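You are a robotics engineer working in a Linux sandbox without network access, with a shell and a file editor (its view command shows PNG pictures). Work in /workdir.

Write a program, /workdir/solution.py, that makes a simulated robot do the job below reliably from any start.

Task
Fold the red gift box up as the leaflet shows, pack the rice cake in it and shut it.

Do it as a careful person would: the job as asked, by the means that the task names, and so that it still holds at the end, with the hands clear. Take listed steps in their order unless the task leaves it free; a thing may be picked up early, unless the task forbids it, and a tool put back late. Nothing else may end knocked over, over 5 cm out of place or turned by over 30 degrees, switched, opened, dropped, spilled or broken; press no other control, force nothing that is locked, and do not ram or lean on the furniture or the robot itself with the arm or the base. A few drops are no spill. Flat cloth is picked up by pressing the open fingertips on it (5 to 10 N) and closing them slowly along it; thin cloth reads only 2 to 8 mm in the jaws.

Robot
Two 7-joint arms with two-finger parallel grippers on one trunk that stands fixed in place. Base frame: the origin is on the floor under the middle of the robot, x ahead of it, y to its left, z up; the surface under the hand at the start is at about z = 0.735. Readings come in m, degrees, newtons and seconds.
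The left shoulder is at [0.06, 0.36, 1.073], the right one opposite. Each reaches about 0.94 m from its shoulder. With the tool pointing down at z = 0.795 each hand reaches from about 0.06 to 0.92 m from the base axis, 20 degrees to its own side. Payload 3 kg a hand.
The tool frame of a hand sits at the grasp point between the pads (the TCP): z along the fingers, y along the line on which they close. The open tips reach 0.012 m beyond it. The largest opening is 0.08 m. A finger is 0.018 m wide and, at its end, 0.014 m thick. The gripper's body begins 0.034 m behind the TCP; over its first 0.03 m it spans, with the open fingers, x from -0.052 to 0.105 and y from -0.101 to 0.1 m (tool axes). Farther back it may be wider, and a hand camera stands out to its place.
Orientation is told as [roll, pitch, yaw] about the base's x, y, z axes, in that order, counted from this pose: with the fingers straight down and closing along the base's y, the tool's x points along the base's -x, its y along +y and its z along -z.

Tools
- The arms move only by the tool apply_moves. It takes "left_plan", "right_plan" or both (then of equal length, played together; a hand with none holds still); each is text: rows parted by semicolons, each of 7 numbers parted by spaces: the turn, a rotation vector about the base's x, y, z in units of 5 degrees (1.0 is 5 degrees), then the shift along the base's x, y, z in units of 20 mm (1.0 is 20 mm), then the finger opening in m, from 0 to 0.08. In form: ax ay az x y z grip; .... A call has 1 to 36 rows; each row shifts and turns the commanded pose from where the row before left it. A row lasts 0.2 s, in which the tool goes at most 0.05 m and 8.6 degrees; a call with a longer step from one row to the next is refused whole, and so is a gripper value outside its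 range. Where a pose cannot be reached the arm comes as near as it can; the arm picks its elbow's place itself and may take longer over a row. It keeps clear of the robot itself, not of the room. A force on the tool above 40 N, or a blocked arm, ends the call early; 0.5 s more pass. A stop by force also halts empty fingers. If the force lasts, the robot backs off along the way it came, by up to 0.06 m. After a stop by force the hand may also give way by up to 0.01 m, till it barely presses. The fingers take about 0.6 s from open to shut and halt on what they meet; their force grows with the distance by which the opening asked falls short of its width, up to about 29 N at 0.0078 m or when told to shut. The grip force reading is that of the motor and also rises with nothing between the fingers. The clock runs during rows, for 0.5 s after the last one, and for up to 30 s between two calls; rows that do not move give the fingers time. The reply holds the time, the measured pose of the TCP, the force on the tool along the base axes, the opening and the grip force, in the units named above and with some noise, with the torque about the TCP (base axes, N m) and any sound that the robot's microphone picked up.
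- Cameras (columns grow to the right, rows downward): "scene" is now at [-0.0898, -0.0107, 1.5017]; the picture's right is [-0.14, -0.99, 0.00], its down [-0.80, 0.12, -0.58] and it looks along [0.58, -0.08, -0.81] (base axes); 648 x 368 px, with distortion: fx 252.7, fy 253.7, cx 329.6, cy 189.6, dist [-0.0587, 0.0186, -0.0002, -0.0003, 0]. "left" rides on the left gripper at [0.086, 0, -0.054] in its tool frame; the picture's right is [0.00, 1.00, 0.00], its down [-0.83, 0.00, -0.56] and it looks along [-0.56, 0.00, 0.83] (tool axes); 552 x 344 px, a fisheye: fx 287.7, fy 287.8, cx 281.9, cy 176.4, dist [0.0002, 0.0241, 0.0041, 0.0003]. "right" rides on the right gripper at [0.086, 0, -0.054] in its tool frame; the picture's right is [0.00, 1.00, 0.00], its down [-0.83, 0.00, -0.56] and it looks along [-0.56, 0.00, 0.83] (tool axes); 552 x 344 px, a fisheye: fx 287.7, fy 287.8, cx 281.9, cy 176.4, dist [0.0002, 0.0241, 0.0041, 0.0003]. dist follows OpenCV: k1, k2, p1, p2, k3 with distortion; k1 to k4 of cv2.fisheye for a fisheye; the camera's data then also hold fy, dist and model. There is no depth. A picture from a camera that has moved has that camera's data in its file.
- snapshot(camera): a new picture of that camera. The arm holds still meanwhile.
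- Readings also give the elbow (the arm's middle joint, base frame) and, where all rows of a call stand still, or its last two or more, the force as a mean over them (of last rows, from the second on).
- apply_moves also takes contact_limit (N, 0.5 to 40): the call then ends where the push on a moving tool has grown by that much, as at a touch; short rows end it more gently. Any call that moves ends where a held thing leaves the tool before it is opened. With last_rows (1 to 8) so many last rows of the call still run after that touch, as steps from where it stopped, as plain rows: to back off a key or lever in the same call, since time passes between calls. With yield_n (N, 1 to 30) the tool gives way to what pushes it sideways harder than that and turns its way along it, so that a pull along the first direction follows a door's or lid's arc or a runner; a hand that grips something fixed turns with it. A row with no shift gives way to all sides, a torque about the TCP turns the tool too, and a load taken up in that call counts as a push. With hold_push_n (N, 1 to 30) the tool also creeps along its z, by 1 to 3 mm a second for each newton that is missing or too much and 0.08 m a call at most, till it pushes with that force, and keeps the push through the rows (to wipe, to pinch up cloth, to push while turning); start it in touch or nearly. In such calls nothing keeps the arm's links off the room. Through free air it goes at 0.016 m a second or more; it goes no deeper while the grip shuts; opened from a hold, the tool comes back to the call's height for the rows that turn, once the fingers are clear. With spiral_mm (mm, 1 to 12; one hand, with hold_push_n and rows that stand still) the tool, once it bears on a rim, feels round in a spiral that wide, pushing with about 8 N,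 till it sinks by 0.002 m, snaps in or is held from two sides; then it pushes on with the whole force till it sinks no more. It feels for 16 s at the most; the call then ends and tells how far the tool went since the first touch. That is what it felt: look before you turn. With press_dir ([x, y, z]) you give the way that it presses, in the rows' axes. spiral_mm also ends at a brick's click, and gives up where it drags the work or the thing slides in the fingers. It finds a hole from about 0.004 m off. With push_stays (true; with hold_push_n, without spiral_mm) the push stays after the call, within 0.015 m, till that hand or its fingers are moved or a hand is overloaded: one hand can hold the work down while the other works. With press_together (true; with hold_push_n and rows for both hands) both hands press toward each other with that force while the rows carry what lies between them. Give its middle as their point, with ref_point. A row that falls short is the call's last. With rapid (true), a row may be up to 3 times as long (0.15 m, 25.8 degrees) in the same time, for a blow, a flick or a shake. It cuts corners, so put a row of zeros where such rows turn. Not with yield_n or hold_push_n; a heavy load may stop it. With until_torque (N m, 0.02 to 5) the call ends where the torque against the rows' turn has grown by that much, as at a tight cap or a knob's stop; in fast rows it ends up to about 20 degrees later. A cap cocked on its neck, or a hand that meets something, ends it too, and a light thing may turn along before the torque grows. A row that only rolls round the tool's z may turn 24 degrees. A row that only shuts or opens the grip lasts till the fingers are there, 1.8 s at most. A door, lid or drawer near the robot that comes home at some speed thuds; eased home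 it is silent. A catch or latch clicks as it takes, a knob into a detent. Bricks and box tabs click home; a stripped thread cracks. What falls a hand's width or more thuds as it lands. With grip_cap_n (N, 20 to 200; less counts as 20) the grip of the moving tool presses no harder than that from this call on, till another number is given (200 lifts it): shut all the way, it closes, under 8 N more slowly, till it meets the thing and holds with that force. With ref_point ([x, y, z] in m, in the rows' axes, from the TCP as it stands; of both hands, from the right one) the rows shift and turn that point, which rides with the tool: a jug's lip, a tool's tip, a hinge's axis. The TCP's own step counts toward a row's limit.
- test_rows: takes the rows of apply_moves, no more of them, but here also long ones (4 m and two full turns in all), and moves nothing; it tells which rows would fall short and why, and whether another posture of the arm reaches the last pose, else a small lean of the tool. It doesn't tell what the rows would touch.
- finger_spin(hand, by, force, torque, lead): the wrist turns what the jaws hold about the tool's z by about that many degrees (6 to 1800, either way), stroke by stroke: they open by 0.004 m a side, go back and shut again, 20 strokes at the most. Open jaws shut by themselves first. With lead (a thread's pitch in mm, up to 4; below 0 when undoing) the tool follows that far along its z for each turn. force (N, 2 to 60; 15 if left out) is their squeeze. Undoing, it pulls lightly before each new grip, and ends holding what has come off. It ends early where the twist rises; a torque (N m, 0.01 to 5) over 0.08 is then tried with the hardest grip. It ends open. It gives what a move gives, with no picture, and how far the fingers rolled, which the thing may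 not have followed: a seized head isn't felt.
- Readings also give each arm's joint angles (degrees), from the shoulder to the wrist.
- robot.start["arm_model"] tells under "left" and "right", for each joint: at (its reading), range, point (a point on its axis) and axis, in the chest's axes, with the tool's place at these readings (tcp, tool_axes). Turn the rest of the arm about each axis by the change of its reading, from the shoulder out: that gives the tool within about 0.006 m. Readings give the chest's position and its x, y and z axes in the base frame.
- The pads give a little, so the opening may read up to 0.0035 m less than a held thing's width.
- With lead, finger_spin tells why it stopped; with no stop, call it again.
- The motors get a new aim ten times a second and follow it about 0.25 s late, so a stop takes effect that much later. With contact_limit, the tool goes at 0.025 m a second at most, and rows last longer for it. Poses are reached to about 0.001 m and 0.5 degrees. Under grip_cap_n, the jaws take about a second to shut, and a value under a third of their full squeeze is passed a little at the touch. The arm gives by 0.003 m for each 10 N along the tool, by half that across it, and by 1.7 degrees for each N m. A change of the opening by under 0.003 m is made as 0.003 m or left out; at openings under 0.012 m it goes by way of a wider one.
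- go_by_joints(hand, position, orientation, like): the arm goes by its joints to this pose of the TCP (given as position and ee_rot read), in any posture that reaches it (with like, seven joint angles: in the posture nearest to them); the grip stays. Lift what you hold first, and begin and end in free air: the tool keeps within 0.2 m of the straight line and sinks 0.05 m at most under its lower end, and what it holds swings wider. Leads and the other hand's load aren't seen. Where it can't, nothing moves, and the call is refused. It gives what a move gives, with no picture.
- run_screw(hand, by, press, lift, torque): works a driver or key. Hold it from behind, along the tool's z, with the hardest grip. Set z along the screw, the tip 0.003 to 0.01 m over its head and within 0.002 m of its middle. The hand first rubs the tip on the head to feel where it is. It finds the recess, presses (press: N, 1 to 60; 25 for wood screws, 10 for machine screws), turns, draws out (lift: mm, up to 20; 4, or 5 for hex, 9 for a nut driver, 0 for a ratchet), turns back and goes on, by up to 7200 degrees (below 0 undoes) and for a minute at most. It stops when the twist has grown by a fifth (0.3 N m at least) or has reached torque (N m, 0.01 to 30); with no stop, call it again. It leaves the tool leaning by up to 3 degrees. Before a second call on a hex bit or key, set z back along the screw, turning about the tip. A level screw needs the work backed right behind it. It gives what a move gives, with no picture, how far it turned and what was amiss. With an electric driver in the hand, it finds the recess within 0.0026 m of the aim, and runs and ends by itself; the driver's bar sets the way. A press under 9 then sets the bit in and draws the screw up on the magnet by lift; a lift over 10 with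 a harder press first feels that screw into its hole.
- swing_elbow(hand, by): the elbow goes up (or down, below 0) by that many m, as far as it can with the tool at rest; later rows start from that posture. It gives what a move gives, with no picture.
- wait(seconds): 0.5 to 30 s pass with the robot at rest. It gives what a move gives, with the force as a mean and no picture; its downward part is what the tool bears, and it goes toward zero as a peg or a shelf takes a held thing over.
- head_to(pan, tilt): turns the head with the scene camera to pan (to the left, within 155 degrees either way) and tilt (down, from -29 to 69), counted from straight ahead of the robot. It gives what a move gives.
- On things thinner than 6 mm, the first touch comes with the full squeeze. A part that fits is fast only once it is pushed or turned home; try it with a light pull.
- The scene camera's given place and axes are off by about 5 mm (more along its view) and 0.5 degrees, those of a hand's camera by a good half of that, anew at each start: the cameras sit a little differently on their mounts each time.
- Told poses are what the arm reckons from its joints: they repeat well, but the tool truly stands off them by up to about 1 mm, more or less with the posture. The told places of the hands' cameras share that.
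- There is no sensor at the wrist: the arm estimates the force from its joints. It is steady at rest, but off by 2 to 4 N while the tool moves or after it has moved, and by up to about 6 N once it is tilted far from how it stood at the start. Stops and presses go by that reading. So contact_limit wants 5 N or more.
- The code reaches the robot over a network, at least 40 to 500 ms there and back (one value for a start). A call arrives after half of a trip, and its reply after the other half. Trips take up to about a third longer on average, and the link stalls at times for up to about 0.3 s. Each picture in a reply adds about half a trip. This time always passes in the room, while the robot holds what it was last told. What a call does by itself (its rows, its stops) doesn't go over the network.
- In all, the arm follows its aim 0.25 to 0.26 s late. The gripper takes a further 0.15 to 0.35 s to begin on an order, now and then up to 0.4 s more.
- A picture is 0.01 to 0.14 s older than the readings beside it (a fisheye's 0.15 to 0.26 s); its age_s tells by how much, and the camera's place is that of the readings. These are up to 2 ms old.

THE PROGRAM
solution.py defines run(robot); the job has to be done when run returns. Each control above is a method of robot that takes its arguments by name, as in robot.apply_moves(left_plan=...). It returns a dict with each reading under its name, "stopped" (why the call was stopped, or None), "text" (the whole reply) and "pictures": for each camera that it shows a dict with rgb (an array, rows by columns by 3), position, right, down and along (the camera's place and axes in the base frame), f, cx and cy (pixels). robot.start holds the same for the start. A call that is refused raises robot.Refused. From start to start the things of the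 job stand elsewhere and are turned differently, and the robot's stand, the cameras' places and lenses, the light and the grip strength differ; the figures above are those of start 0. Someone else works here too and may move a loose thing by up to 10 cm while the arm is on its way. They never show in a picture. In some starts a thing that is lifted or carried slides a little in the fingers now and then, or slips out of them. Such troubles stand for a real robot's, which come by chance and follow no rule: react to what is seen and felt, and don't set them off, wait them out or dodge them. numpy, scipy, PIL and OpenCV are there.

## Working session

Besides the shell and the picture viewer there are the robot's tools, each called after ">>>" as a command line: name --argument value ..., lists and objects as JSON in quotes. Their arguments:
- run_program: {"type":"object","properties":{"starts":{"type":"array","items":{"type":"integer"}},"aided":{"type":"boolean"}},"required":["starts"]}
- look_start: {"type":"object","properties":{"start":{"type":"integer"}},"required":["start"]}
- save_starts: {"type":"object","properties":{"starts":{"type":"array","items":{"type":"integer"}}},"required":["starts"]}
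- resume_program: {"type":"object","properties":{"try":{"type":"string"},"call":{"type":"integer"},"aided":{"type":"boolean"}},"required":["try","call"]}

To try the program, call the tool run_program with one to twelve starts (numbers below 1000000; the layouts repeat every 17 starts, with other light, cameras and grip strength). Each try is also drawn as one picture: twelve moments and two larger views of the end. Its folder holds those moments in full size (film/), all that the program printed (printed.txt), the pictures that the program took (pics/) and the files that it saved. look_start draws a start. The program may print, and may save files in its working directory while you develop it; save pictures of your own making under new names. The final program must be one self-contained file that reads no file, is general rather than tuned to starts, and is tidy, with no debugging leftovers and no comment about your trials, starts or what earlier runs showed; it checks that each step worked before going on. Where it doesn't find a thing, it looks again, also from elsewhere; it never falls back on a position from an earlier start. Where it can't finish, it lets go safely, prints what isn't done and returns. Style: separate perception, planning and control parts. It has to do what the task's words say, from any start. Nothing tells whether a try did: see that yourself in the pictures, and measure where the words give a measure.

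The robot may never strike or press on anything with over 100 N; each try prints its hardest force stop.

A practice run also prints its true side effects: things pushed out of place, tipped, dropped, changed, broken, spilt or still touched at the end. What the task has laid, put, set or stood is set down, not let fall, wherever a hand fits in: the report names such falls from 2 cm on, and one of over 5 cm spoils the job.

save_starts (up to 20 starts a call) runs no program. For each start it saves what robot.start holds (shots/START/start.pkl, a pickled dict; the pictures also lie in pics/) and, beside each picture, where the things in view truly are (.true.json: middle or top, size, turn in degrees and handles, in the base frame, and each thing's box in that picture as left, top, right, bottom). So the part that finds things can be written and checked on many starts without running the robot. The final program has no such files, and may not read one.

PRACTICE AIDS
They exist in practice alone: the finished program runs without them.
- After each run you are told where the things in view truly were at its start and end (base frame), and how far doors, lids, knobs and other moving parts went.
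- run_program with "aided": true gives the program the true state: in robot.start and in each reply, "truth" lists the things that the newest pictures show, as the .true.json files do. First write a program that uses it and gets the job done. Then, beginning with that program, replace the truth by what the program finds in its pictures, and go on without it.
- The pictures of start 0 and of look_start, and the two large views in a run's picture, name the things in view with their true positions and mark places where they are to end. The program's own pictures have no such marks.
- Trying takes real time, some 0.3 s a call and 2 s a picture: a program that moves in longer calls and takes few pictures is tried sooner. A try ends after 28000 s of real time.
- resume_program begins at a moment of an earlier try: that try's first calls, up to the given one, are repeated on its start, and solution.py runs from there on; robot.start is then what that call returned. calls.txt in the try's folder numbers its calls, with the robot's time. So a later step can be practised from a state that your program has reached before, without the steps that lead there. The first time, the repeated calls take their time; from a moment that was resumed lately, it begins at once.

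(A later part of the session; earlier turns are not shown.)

```bash
cd /workdir && cat dev/model.py && cat dev/off.py
```

```text
"""Rough offline model (own measurements) of the blank and two floating hands, with the robot's call interface."""
import numpy as np, mujoco, pickle, json, cv2, copy
from scipy.spatial.transform import Rotation as Rot
from scipy.spatial import ConvexHull
import sys; sys.path.insert(0,'/workdir/dev')
from kin import Arm
R0=np.diag([-1.,1,-1])
def V(a): return ' '.join('%.6f'%v for v in np.ravel(a))
def prism(poly,z0,z1): return [(x,y,z) for x,y in poly for z in (z0,z1)]
def rectp(u0,u1,v0,v1): return [(u0,v0),(u1,v0),(u1,v1),(u0,v1)]
def panels():
    P={'floor':(None,None,None,rectp(-46.5,46.5,-98.3,98.3),0)}
    P['F']=('floor',(-46.5,0),(0,1),rectp(-105,-46.5,-95,95),190)
    P['B']=('floor',(46.5,0),(0,-1),rectp(46.5,105.3,-95,95),190)
    P['Lid']=('B',(105.3,0),(0,-1),rectp(105.3,195.1,-87,87),174)
    t=[(195.1,82),(225,82),(234,80),(241,75),(245.5,67),(247,59)]
    P['T']=('Lid',(195.1,0),(0,-1),t+[(u,-v) for u,v in t],164)
    for n,s in (('l',1),('r',-1)):
        ear=[(49.5,95),(49.5,132),(52.5,135),(86.5,135),(102.8,111),(102.8,95)]
        P[n+'fe']=('F',(-76,95*s),(s,0),[(-u,v*s) for u,v in ear],55)
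        P[n+'be']=('B',(76,95*s),(s,0),[(u,v*s) for u,v in ear],55)
        P[n+'w']=('Lid',(150,87*s),(s,0),[(u,v*s) for u,v in [(108,87),(110,99),(116,110),(125,120),(136,128),(148,134),(170,134),(187,87)]],79)
        P[n+'o']=('floor',(0,98.3*s),(s,0),[(u,v*s) for u,v in [(-46,98.3),(46,98.3),(47.3,157.4),(-47.3,157.4)]],93)
        P[n+'t']=(n+'o',(0,157.4*s),(s,0),rectp(-45.5,45.5,157.4*s,164.2*s),86)
        P[n+'i']=(n+'t',(0,164.2*s),(s,0),[(u,v*s) for u,v in [(-43,164.2),(43,164.2),(40.5,221.5),(-40.5,221.5)]],86)
    return P
LONG={'F':'front wall','B':'back wall','Lid':'lid','T':'tuck flap'}
for n,w in (('l','left'),('r','right')):
    LONG.update({n+'fe':w+' front ear',n+'be':w+' back ear',n+'w':w+' lid wing',n+'o':w+' outer wall',n+'t':w+' wall top',n+'i':w+' inner wall'})
def cyl(r,z0,z1,n=12): return [(r*np.cos(a),r*np.sin(a),z) for a in np.arange(n)*2*np.pi/n for z in (z0,z1)]
def boxv(x,y,z): return [(a,b,c) for a in x for b in y for c in z]
HAND={'body':boxv((-17,17),(-97,97),(-34,))+boxv((-20,20),(-101,101),(-39,))+boxv((-21,21),(-97,97),(-95,))+cyl(32,-93,-107),
      'black':boxv((-52,-28),(-17,17),(-48,-88)),
      'cam':[(96+a*0.83-c*0.56*0,b,-60+c) for a,b,c in boxv((-12,12),(-11,11),(-13,15))],
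      'stalk':boxv((25,),(-4.5,4.5),(-86,-95))+boxv((88,),(-4.5,4.5),(-60,-69)),
      'l7':cyl(44,-107,-250)}
def finger(s):
    tip=[(x,y*s,z) for x,z in [(-9,-6),(9,-6),(-9,8.5),(9,8.5),(-8,11),(8,11),(-5.5,12.2),(5.5,12.2)] for y in (1.2,14 if z<9 else 13)]
    sh=boxv((-9,9),(7*s,14*s),(-3.5,))+boxv((-10.5,10.5),(11*s,24.5*s),(-21,))+boxv((-10.5,10.5),(11*s,25.5*s),(-34,))
    return {'tip':tip,'shank':sh,'pad':boxv((-8.5,8.5),(0,6*s),(-6,11.6))}
class Refused(Exception): pass
class Model:
    Refused=Refused
    def __init__(s,start=0,mu=0.45,my=1.5,seed=0,noise=0.0,arms=True,imp="0.95 0.99",heavy=3,ref=0.005,muf=float(__import__('os').environ.get('MUF',1.0))):
        s.rng=np.random.default_rng(seed); s.noise=noise; s.use_arms=arms
        D=pickle.load(open('/workdir/shots/%d/start.pkl'%start,'rb')); th={}
        for c in ('scene','left','right'):
            for t in json.load(open('/workdir/shots/%d/pics/000_%s.true.json'%(start,c)))['things']: th[t['name']]=t
        b=th['red gift box']; s.O=np.array([*b['centre'][:2],0.744]); s.yaw=b['yaw']+90; ck=th['rice cake']
        s.P=P=panels(); s.mesh={}
        def mesh(n,v): s.mesh[n]=np.array(v,float)/1000; return n
        def body(n):
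            par,piv,ax,poly,w=P[n]; o=np.array(piv if piv else (0,0),float); po=np.array(P[par][1] if par and P[par][1] else (0,0),float)
            mesh(n,prism(np.array(poly)-o,-1.4,1.4))
            if par: x='<body gravcomp="GC" name="%s" pos="%s 0"><joint name="%s" axis="%s 0" range="-140 140" armature="2e-6" damping="%g" frictionloss="%g"/>'%(n,V((o-po)/1000),n,V(ax),w*2e-5,w*my*1e-3*0.06)
            else: x='<body gravcomp="GC" name="floor" pos="%s" euler="0 0 %g"><freejoint/>'%(V(s.O+[0,0,0.0014]),s.yaw)
            x+='<geom name="%s" type="mesh" mesh="%s" density="DENS" contype="1" conaffinity="7" friction="MUC 0.003 0.0001"/>'%(n,n)
            return x+''.join(body(k) for k in P if P[k][0]==n)+'</body>'
        X=body('floor'); act=''; eq=''
        for h in ('left','right'):
            c=h[0].upper()
            X+='<body name="%s" gravcomp="1"><inertial pos="0 0 0" mass="2" diaginertia=".02 .02 .02"/>'%h
            for i,a in enumerate(np.eye(3)):
                X+='<joint name="%s%d" type="slide" axis="%s" damping="130"/>'%(c,i,V(a)); act+='<position joint="%s%d" kp="3000"/>'%(c,i)
            for i,a in enumerate(np.eye(3)[::-1]):
                X+='<joint name="%s%d" axis="%s" damping="1.6"/>'%(c,i+3,V(a)); act+='<position joint="%s%d" kp="34"/>'%(c,i+3)
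            X+='<body name="%stool" quat="0 0 1 0" gravcomp="1">'%c
            for k,v in HAND.items(): X+='<geom name="%s" type="mesh" mesh="%s" mass="0.001" contype="2" conaffinity="4"/>'%(c+k,mesh(c+k,v))
            for sg,nm in ((1,'+'),(-1,'-')):
                X+='<body name="%sf%s" gravcomp="1"><joint name="%sf%s" type="slide" axis="0 %d 0" range="0 0.04" damping="40" armature="0.2"/>'%(c,nm,c,nm,sg)
                for k,v in finger(sg).items(): X+='<geom name="%s" type="mesh" mesh="%s" mass="0.01" contype="2" conaffinity="4" condim="4" friction="%g 0.003 0.0001"/>'%(c+k+nm,mesh(c+k+nm,v),muf)
                X+='</body>'
            X+='</body></body>'; act+='<position joint="%sf+" kp="15000" forcerange="-64 64"/>'%c; eq+='<joint joint1="%sf+" joint2="%sf-" solref="0.004 1" solimp="0.99 0.999 0.001"/>'%(c,c)
        st={'board':boxv((-125,495),(-275,275),(-9,0)),'table':boxv((-165,560),(-700,600),(-40,-9)),'leaf':boxv((267,271),(-210,210),(0,))+boxv((458,462),(-210,210),(265,))}
        X+='<body name="env" pos="%s" euler="0 0 %g">'%(V(s.O),s.yaw)+''.join('<geom name="%s" type="mesh" mesh="%s" contype="5" conaffinity="0" priority="1"/>'%(k,mesh(k,v)) for k,v in st.items())+'</body>'
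        cake=[(x,23*k*np.cos(a),20.5*k*np.sin(a)) for x,k in ((-71,.55),(-62,1),(62,1),(71,.55)) for a in (np.arange(12)+.5)*np.pi/6]
        X+='<body name="cake" pos="%s" euler="0 0 %g"><freejoint/><geom name="cake" type="mesh" mesh="%s" mass="0.28" contype="1" conaffinity="1"/><geom name="core" type="mesh" mesh="%s" mass="0.001" contype="4" conaffinity="0"/></body>'%(V(np.array(ck['centre'])+[0,0,.002]),ck['yaw'],mesh('cake',cake),mesh('core',boxv((-70,70),(-18.5,18.5),(-9,9))+boxv((-70,70),(-8,8),(-19,19))))
        xml='<mujoco><option timestep="0.002" integrator="implicitfast" cone="elliptic" impratio="10"/><default><geom friction="%g 0.003 0.0001" solref="0.004 1" solimp="%s 0.001"/><joint solreflimit="0.004 1" solreffriction="0.004 1" solimpfriction="0.99 0.999 0.001"/></default><asset>%s</asset><worldbody>%s</worldbody><equality>%s</equality><actuator>%s</actuator></mujoco>'%(mu,imp,''.join('<mesh name="%s" vertex="%s"/>'%(k,V(v)) for k,v in s.mesh.items()),X,eq,act)
        xml=xml.replace('MUC',__import__('os').environ.get('MUC','0.6')).replace('GC',str(1-1/heavy)).replace('DENS',str(165*heavy)).replace('0.0001" solref="0.004 1"','0.0001" solref="%g 1"'%ref)
        import re
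        for k,v in s.mesh.items():
            if k in('floor','F','B','Lid','lo','ro','lt','rt','board','table') or 'pad' in k:
                xml=xml.replace('type="mesh" mesh="%s"'%k,'type="box" pos="%s" size="%s"'%(V((v.max(0)+v.min(0))/2),V(np.ptp(v,axis=0)/2)))
        s.m=m=mujoco.MjModel.from_xml_string(xml); s.d=d=mujoco.MjData(m)
        s.names=[k for k in P if k!='floor']; s.jid=np.array([m.joint(k).id for k in s.names]); s.qa=m.jnt_qposadr[s.jid]
        s.My=np.array([P[k][4] for k in s.names])*my*1e-3; s.mx=np.zeros(len(s.names)); s.mn=s.mx.copy(); s.creep=s.mx.copy(); s.latched=set()
        s.cmd={}; s.gap={}; s.arm={}; s.q={}; s.off={}; s.aim={}
        for i,h in enumerate(('left','right')):
            s.cmd[h]=(np.array(D[h+'_position']),Rot.from_euler('xyz',D[h+'_ee_rot'],degrees=True).as_matrix()); s.gap[h]=0.08; s.off[h]=np.zeros(3)
            c=s.coords(h,*s.cmd[h],np.zeros(6)); a=m.jnt_qposadr[m.joint(h[0].upper()+'0').id]; d.qpos[a:a+6]=c; d.qpos[a+6:a+8]=0.04
            d.ctrl[7*i:7*i+7]=[*c,0.04]; s.arm[h]=Arm(h); s.q[h]=np.radians(D[h+'_joint angles'])
        s.gn=[m.geom(i).name for i in range(m.ngeom)]; s.log={}; s.frames=[]; s.heard=[]; s.notes=[]
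        s.tris={k:(v,ConvexHull(v).simplices) for k,v in s.mesh.items()}
        s.advance(0.5); s.start=s.reply(None); s.start['arm_model']=D['arm_model']; s.start['chest position']=D['chest position']; s.start['chest axes']=D['chest axes']
    def coords(s,h,p,R,prev):
        e=Rot.from_matrix(R).as_euler('ZYX'); e[0]+=np.round((prev[3]-e[0])/2/np.pi)*2*np.pi
        return np.r_[p+s.off[h],e]
    def creases(s,dt):
        th=np.degrees(s.d.qpos[s.qa]); s.mx=np.maximum(s.mx,np.abs(th)); r=s.creep
        r=np.where(th>11,np.maximum(r,np.minimum(0.55*(th-11),71)),r); r=np.where(th<-11,np.minimum(r,0.55*(th+11)),r)
        r=np.where(r>0,np.minimum(r,th+21),np.maximum(r,np.minimum(th-21,0))); s.creep=r; rest=r.copy()
        d0=np.maximum(11,0.5*(0.45*s.mx+6)); dl=np.abs(th-r)+1e-3
        k=s.My*np.tanh(dl/d0)/np.radians(dl)
        for n in 'lr':
            ix=[s.names.index(n+c) for c in 'oti']
            if n not in s.latched and abs(th[ix[0]]-90)<10 and th[ix[1]]+th[ix[2]]>177: s.latched.add(n); s.heard.append('click')
            if n in s.latched: rest[ix]=90; k[ix]=3
        for w in 'FB':
            j=s.m.joint(w); s.m.dof_frictionloss[j.dofadr[0]]=(0.017+0.02*len(s.latched)); a=th[s.names.index(w)]
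            if s.latched and a>70: rest[s.names.index(w)]=87; k[s.names.index(w)]=1.5*len(s.latched)
            lock=any(th[s.names.index(n+'o')]>85 and th[s.names.index(n+'t')]>70 for n in 'lr')
            s.m.jnt_range[j.id,0]=np.radians(78 if lock and a>75.5 else -140)
        s.m.qpos_spring[s.qa]=np.radians(rest); s.m.jnt_stiffness[s.jid]=k
    def force(s,h):
        i=0 if h=='left' else 7; a=s.m.jnt_qposadr[s.m.joint(h[0].upper()+'0').id]; v=s.m.jnt_dofadr[s.m.joint(h[0].upper()+'0').id]
        return s.d.qfrc_constraint[v:v+3].copy()
    def advance(s,t,path=None,limit=None):
        d=s.d; f6=np.zeros(6); n=int(round(t/0.02)); f0={h:s.force(h) for h in s.cmd}
        for j in range(n):
            if path:
                for i,h in enumerate(('left','right')):
                    if h in path:
                        a,b,g=path[h]; d.ctrl[7*i:7*i+6]=a+(b-a)*(j+1)/n; s.gap[h]=g
            for i,h in enumerate(('left','right')):
                g=s.gap[h]/2 if s.gap[h]>0 else -0.005; d.ctrl[7*i+6]+=np.clip(g-d.ctrl[7*i+6],-0.0013,0.0013)
            s.creases(0.02); mujoco.mj_step(s.m,d,10)
            tot={}
            for k in range(d.ncon):
                a,b=sorted((s.gn[d.contact.geom1[k]].replace('pad','tip'),s.gn[d.contact.geom2[k]].replace('pad','tip')))
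                if 'board' in (a,b) and (a in s.P or b in s.P or 'cake' in (a,b)) or (a,b)==('cake','table'): continue
                mujoco.mj_contactForce(s.m,d,k,f6); tot[a+'/'+b]=tot.get(a+'/'+b,0)+f6[0]
            for k,v in tot.items(): s.log[k]=max(s.log.get(k,0),v)
            for h in s.cmd:
                f=s.force(h)
                if path and np.linalg.norm(f)>40 and np.linalg.norm(f0[h])<=40: return 'force on the tool passed its limit (%s hand)'%h
                if path and limit and h in path and np.linalg.norm(f-f0[h])>limit: return 'contact (%s hand)'%h
    def pose(s,h):
        b=s.d.body(h); return b.xpos-s.off[h],b.xmat.reshape(3,3).copy()
    def capsules(s,h):
        p,R,P,A=s.arm[h].fk(s.q[h]); w=P[4]; top=p-R[:,2]*0.207
        return [(P[0],P[2],.07),(P[2],P[3],.07),(P[3],P[3]+(w-P[3])*.45,.065),(P[3]+(w-P[3])*.45+A[5]*.05,w+A[5]*.07,.045),(w-A[5]*.0,w+A[5]*.08,.052),(w,top,.052),(top-R[:,2]*.01,p-R[:,2]*.14,.046)]
    def track(s):
        for h in s.cmd:
            if not s.use_arms: continue
            a=s.arm[h]; p,R=s.cmd[h]; q=s.q[h]
            q,e=a.ik(p,R@R0,q,30); s.q[h]=q
            if e>1e-3: s.log['!reach'+h[0]]=max(s.log.get('!reach'+h[0],0),e*1000)
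            mg=np.degrees(np.minimum(q-a.rng[:,0],a.rng[:,1]-q))
            if mg.min()<3: s.log['!q%d%s'%(mg.argmin()+1,h[0])]=1
        G=[[s.m.geom(c+k).id for k in ['body','black','cam','l7','shank+','shank-']] for c in 'LR']
        if np.linalg.norm(s.cmd['left'][0]-s.cmd['right'][0])<0.45:
            dist,i,j=min((mujoco.mj_geomDistance(s.m,s.d,i,j,0.03,None),i,j) for i in G[0] for j in G[1])
            if dist<0.012 and dist!=0: k='!'+s.gn[i]+'/'+s.gn[j]; s.log[k]=min(s.log.get(k,99),dist*1000)
        if s.use_arms:
            t=np.linspace(0,1,7)[:,None]; S=[]
            for h in s.cmd:
                C=s.capsules(h); S.append((np.vstack([a+(b-a)*t for a,b,r in C]),np.repeat([r for a,b,r in C],7)))
            dist=(np.linalg.norm(S[0][0][:,None]-S[1][0][None],axis=2)-S[0][1][:,None]-S[1][1][None]).min()
            if dist<0.015: s.log['!arms']=min(s.log.get('!arms',99),dist*1000)
            B=Rot.from_euler('z',s.yaw,degrees=True).as_matrix()
            for h,(pts,r) in zip('lr',S):
                L=(pts-s.O)@B; e=np.clip((L[:,0]-.267)*.585+L[:,2]*.811,0,.327)
                dd=np.sqrt((L[:,0]-.267-e*.585)**2+(L[:,2]-e*.811)**2+np.clip(np.abs(L[:,1])-.21,0,None)**2)-r
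                if dd.min()<0.012: s.log['!leaf'+h]=min(s.log.get('!leaf'+h,99),dd.min()*1000)
    def apply_moves(s,left_plan=None,right_plan=None,contact_limit=None,**kw):
        s.log={}; s.heard=[]; rows={h:[np.array(r.split(),float) for r in p.split(';')] for h,p in (('left',left_plan),('right',right_plan)) if p}
        n=len(next(iter(rows.values()))); assert n<=36 and all(len(r)==n for r in rows.values()); stop=None; k3=3 if kw.get('rapid') else 1
        for h in rows:
            for r in rows[h]:
                if np.linalg.norm(r[:3])*5>8.6*k3 or np.linalg.norm(r[3:6])*20>50*k3 or not 0<=r[6]<=0.08: raise Refused('step too long %s'%r)
        for k in range(n):
            path={}; T=0.2
            for h in rows:
                r=rows[h][k]; i=0 if h=='left' else 7; p,R=s.cmd[h]
                s.cmd[h]=(p+r[3:6]*.02,Rot.from_rotvec(r[:3]*5,degrees=True).as_matrix()@R)
                if s.noise: w=min(1,np.linalg.norm(r[3:6])*20/60); s.off[h]=s.off[h]*np.sqrt(1-w)+np.sqrt(w)*s.rng.normal(0,s.noise/1000,3)
                path[h]=(s.d.ctrl[i:i+6].copy(),s.coords(h,*s.cmd[h],s.d.ctrl[i:i+6]),r[6])
                if contact_limit: T=max(T,np.linalg.norm(r[3:6])*.02/.025)
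            if all(np.abs(rows[h][k][:6]).max()<1e-6 for h in rows): T=max([T]+[abs(rows[h][k][6]-s.gap[h])/.13+.1 for h in rows])
            stop=s.advance(T,path,contact_limit)
            if stop:
                stop='stopped in row %d: %s'%(k+1,stop)
                for h in rows:
                    i=0 if h=='left' else 7; s.cmd[h]=s.pose(h); s.d.ctrl[i:i+6]=s.coords(h,*s.cmd[h],s.d.ctrl[i:i+6])
< truncated lines 185-229 >
...(c); im=np.full((H,W,3),235,np.uint8); zb=np.full((H,W),9.,np.float32); idb=np.zeros((H,W),np.int16)
        for gi,(k,v,tr) in enumerate(shapes):
            col=(60,60,220) if k in s.P else (60,170,60) if k=='cake' else (140,190,220) if k=='board' else (90,110,150) if k=='table' else (240,240,240) if k=='leaf' else (70,70,70) if k[1:4] in('pad','tip','bla','cam','sta') else (240,200,170) if k[0]=='L' else (170,230,240)
            if k[1:] in('fe','be','w','i') or k=='T': col=(110,120,250)
            q=(v-C)@np.array([r,dn,f]).T; px=q[:,:2]*scale+[W/2,H/2]
            for t in tr:
                n=np.cross(q[t[1]]-q[t[0]],q[t[2]]-q[t[0]]); n/=np.linalg.norm(n)+1e-15
                if n@(q[t[0]]-q.mean(0))<0: n=-n
                if n[2]>-0.01: continue
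                x0,y0=np.clip(np.floor(px[t].min(0)).astype(int),0,[W,H]); x1,y1=np.clip(np.ceil(px[t].max(0)).astype(int)+1,0,[W,H])
                if x1<=x0 or y1<=y0: continue
                mk=np.zeros((y1-y0,x1-x0),np.uint8); cv2.fillConvexPoly(mk,np.round((px[t]-[x0,y0])*16).astype(np.int32),1,shift=4)
                z=q[t[0],2]-(n[0]*(np.arange(x0,x1)[None]-px[t[0],0])+n[1]*(np.arange(y0,y1)[:,None]-px[t[0],1]))/scale/n[2]; z=np.clip(z,q[t,2].min(),q[t,2].max())
                mk=(mk>0)&(z<zb[y0:y1,x0:x1]); zb[y0:y1,x0:x1][mk]=z[mk]; idb[y0:y1,x0:x1][mk]=gi+1
                im[y0:y1,x0:x1][mk]=np.array(col)*(0.55+0.45*abs(n@[.3,.6,.74]))
        im[1:,1:][(idb[1:,1:]!=idb[:-1,1:])|(idb[1:,1:]!=idb[1:,:-1])]=30
        return im
    def state(s): return copy.deepcopy({k:getattr(s,k) for k in('d','mx','mn','creep','latched','cmd','gap','q','off')})
    def restore(s,st):
        for k,v in copy.deepcopy(st).items(): setattr(s,k,v)
import sys,time,pickle,os; sys.path.insert(0,'/workdir/dev')
from model import Model,LONG
import numpy as np
np.set_printoptions(precision=0,suppress=True,linewidth=200)
for f in sorted(os.listdir('/workdir/src')):
    if f.endswith('.py'): exec(compile(open('/workdir/src/'+f).read(),f,'exec'))
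SH={'red gift box '+v:k for k,v in LONG.items()}
def truth_frame(reply):
    b=[t for t in reply['truth'] if t['name']=='red gift box'][0]
    return Frame((b['centre'][0]*1000,b['centre'][1]*1000,744),b['yaw']+90)
def angles(reply): return {SH[t['name']]:t['now'] for t in reply['truth'] if t['name'] in SH}
class T:
    def __init__(s,start,verbose=True,**kw):
        s.r=Model(start,**kw); s.a=Arms(s.r); s.f0=s.f=truth_frame(s.a.reply); s.pics=[]; s.verbose=verbose; s.start=start; s.flags={}; s.tot={}; s.errs=''
        def wrap(am):
            def w(**k):
                r=am(**k)
                for k,v in s.r.log.items(): s.acc[k]=(min if k[0]=='!' and 'reach' not in k else max)(s.acc.get(k,v),v)
                return r
            return w
        s.r.apply_moves=wrap(s.r.apply_moves); s.r.go_by_joints=wrap(s.r.go_by_joints); s.r.swing_elbow=wrap(s.r.swing_elbow); s.acc={}
    def now(s,f): return s.a.aimed(f)
    def angles(s): return angles(s.a.reply)
    def cake(s): return [t for t in s.a.reply['truth'] if t['name']=='rice cake'][0]
    def loc(s): s.f=truth_frame(s.a.reply)
    def do(s,plan,*args,side=1,film=None,views=((90,8),(35,35)),each=False,**kw):
        f=s.f.mirrored(side); beats=plan(s.now(f),*args) if 'now' in plan.__code__.co_varnames[:1] else plan(*args)
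        cuts=list(range(len(beats)+1)) if each is True else [0,*(each or []),len(beats)]
        for i,j in zip(cuts,cuts[1:]):
            bs=beats[i:j]
            was=s.acc; A0=angles(s.a.reply); s.acc={}; s.r.film=bool(film); s.r.frames=[]; err=''
            try: s.a.play(f,bs,**{**kw,'later':beats[j:]+list(kw.get('later',[]))})
            except Trouble as e: err=' TROUBLE '+str(e)
            g=truth_frame(s.a.reply); A=angles(s.a.reply); s.errs+=' STOP'*bool(err); s.tot={k:max(s.tot.get(k,0),s.acc.get(k,0)) for k in {*s.tot,*s.acc}}
            s.flags[plan.__name__+str(side)]=' '.join('%s=%.0f'%kv for kv in sorted(s.acc.items()) if kv[0][0] in '!H')+err
            if s.verbose: print('%s%s t=%.0f d%s y%.1f t%d | %s | %s%s'%(plan.__name__,'.%d'%i if each else '',s.a.reply['time_s'],s.f.from_base(g.origin)[:2],g.yaw-s.f.yaw,s.a.reply['truth'][0]['tilt'],' '.join('%s=%.0f'%kv for kv in A.items() if abs(kv[1]-A0[kv[0]])>1.5),' '.join('%s=%.0f'%kv for kv in sorted(s.acc.items()) if kv[0][0] in '!H' or kv[1]>0.5 and (re.search('[LR](tip|sha|bod|bla|cam|sta|l7)|cake',kv[0]) or kv[1]>6) and not(kv[0] in was and abs(was[kv[0]]-kv[1])<5 and kv[1]>1)),err))
            if film and s.r.frames:
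                F=s.r.frames
                for k in (np.linspace(0,len(F)-1,film+1)[1:] if isinstance(film,int) else [min(k,len(F)-1) for k in film]):
                    im=np.vstack([s.r.view(F[int(k)],*v,W=330,H=260,scale=750) for v in views]); cv2.putText(im,'%s %d'%(plan.__name__[:12],k),(2,12),0,0.45,(0,0,0)); s.pics.append(im)
    def sheet(s,n=5,name='a'):
        P=s.pics+[s.pics[0]*0]*(-len(s.pics)%n); cv2.imwrite('/workdir/dev/%s.png'%name,np.vstack([np.hstack(P[i:i+n]) for i in range(0,len(P),n)])); s.pics=[]
    def save(s,n): pickle.dump((s.r.state(),s.a.aim,s.a.reply,s.f.origin,s.f.yaw),open('/tmp/st_%s_%d.pkl'%(n,s.start),'wb'))
    def load(s,n):
        st,s.a.aim,s.a.reply,o,y=pickle.load(open('/tmp/st_%s_%d.pkl'%(n,s.start),'rb')); s.r.restore(st); s.f=Frame(o,y)
    def snap(s,*c): pass
    def mu(s,m):
        for i,n in enumerate(s.r.gn):
            if n[1:4] in('tip','pad','sha'): s.r.m.geom_friction[i,0]=m
    def sweep(s,state,fn,keys,errs=((0,0),(3,0),(-3,0),(0,3),(0,-3)),mus=(0.6,1.5),watch=''):
        out=[]
        for m in mus:
            line=[]
            for e in errs:
                s.load(state); s.mu(m); f0=s.f; s.f=s.f.moved(*e); v=s.verbose; s.verbose=False; s.tot={}; s.errs=''; fn(); s.verbose=v
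                g=truth_frame(s.a.reply); A=angles(s.a.reply)
                big=max([(v,k) for k,v in s.tot.items() if k[0]!='!' and re.search(watch,k)] or [(0,'')])
                line.append('%s d%s t%d %s=%.0f%s'%(','.join('%.0f'%A[k] for k in keys.split()),f0.from_base(g.origin)[:2],s.a.reply['truth'][0]['tilt'],big[1],big[0],s.errs))
            print('  mu',m,' | '.join(line))
import re
```

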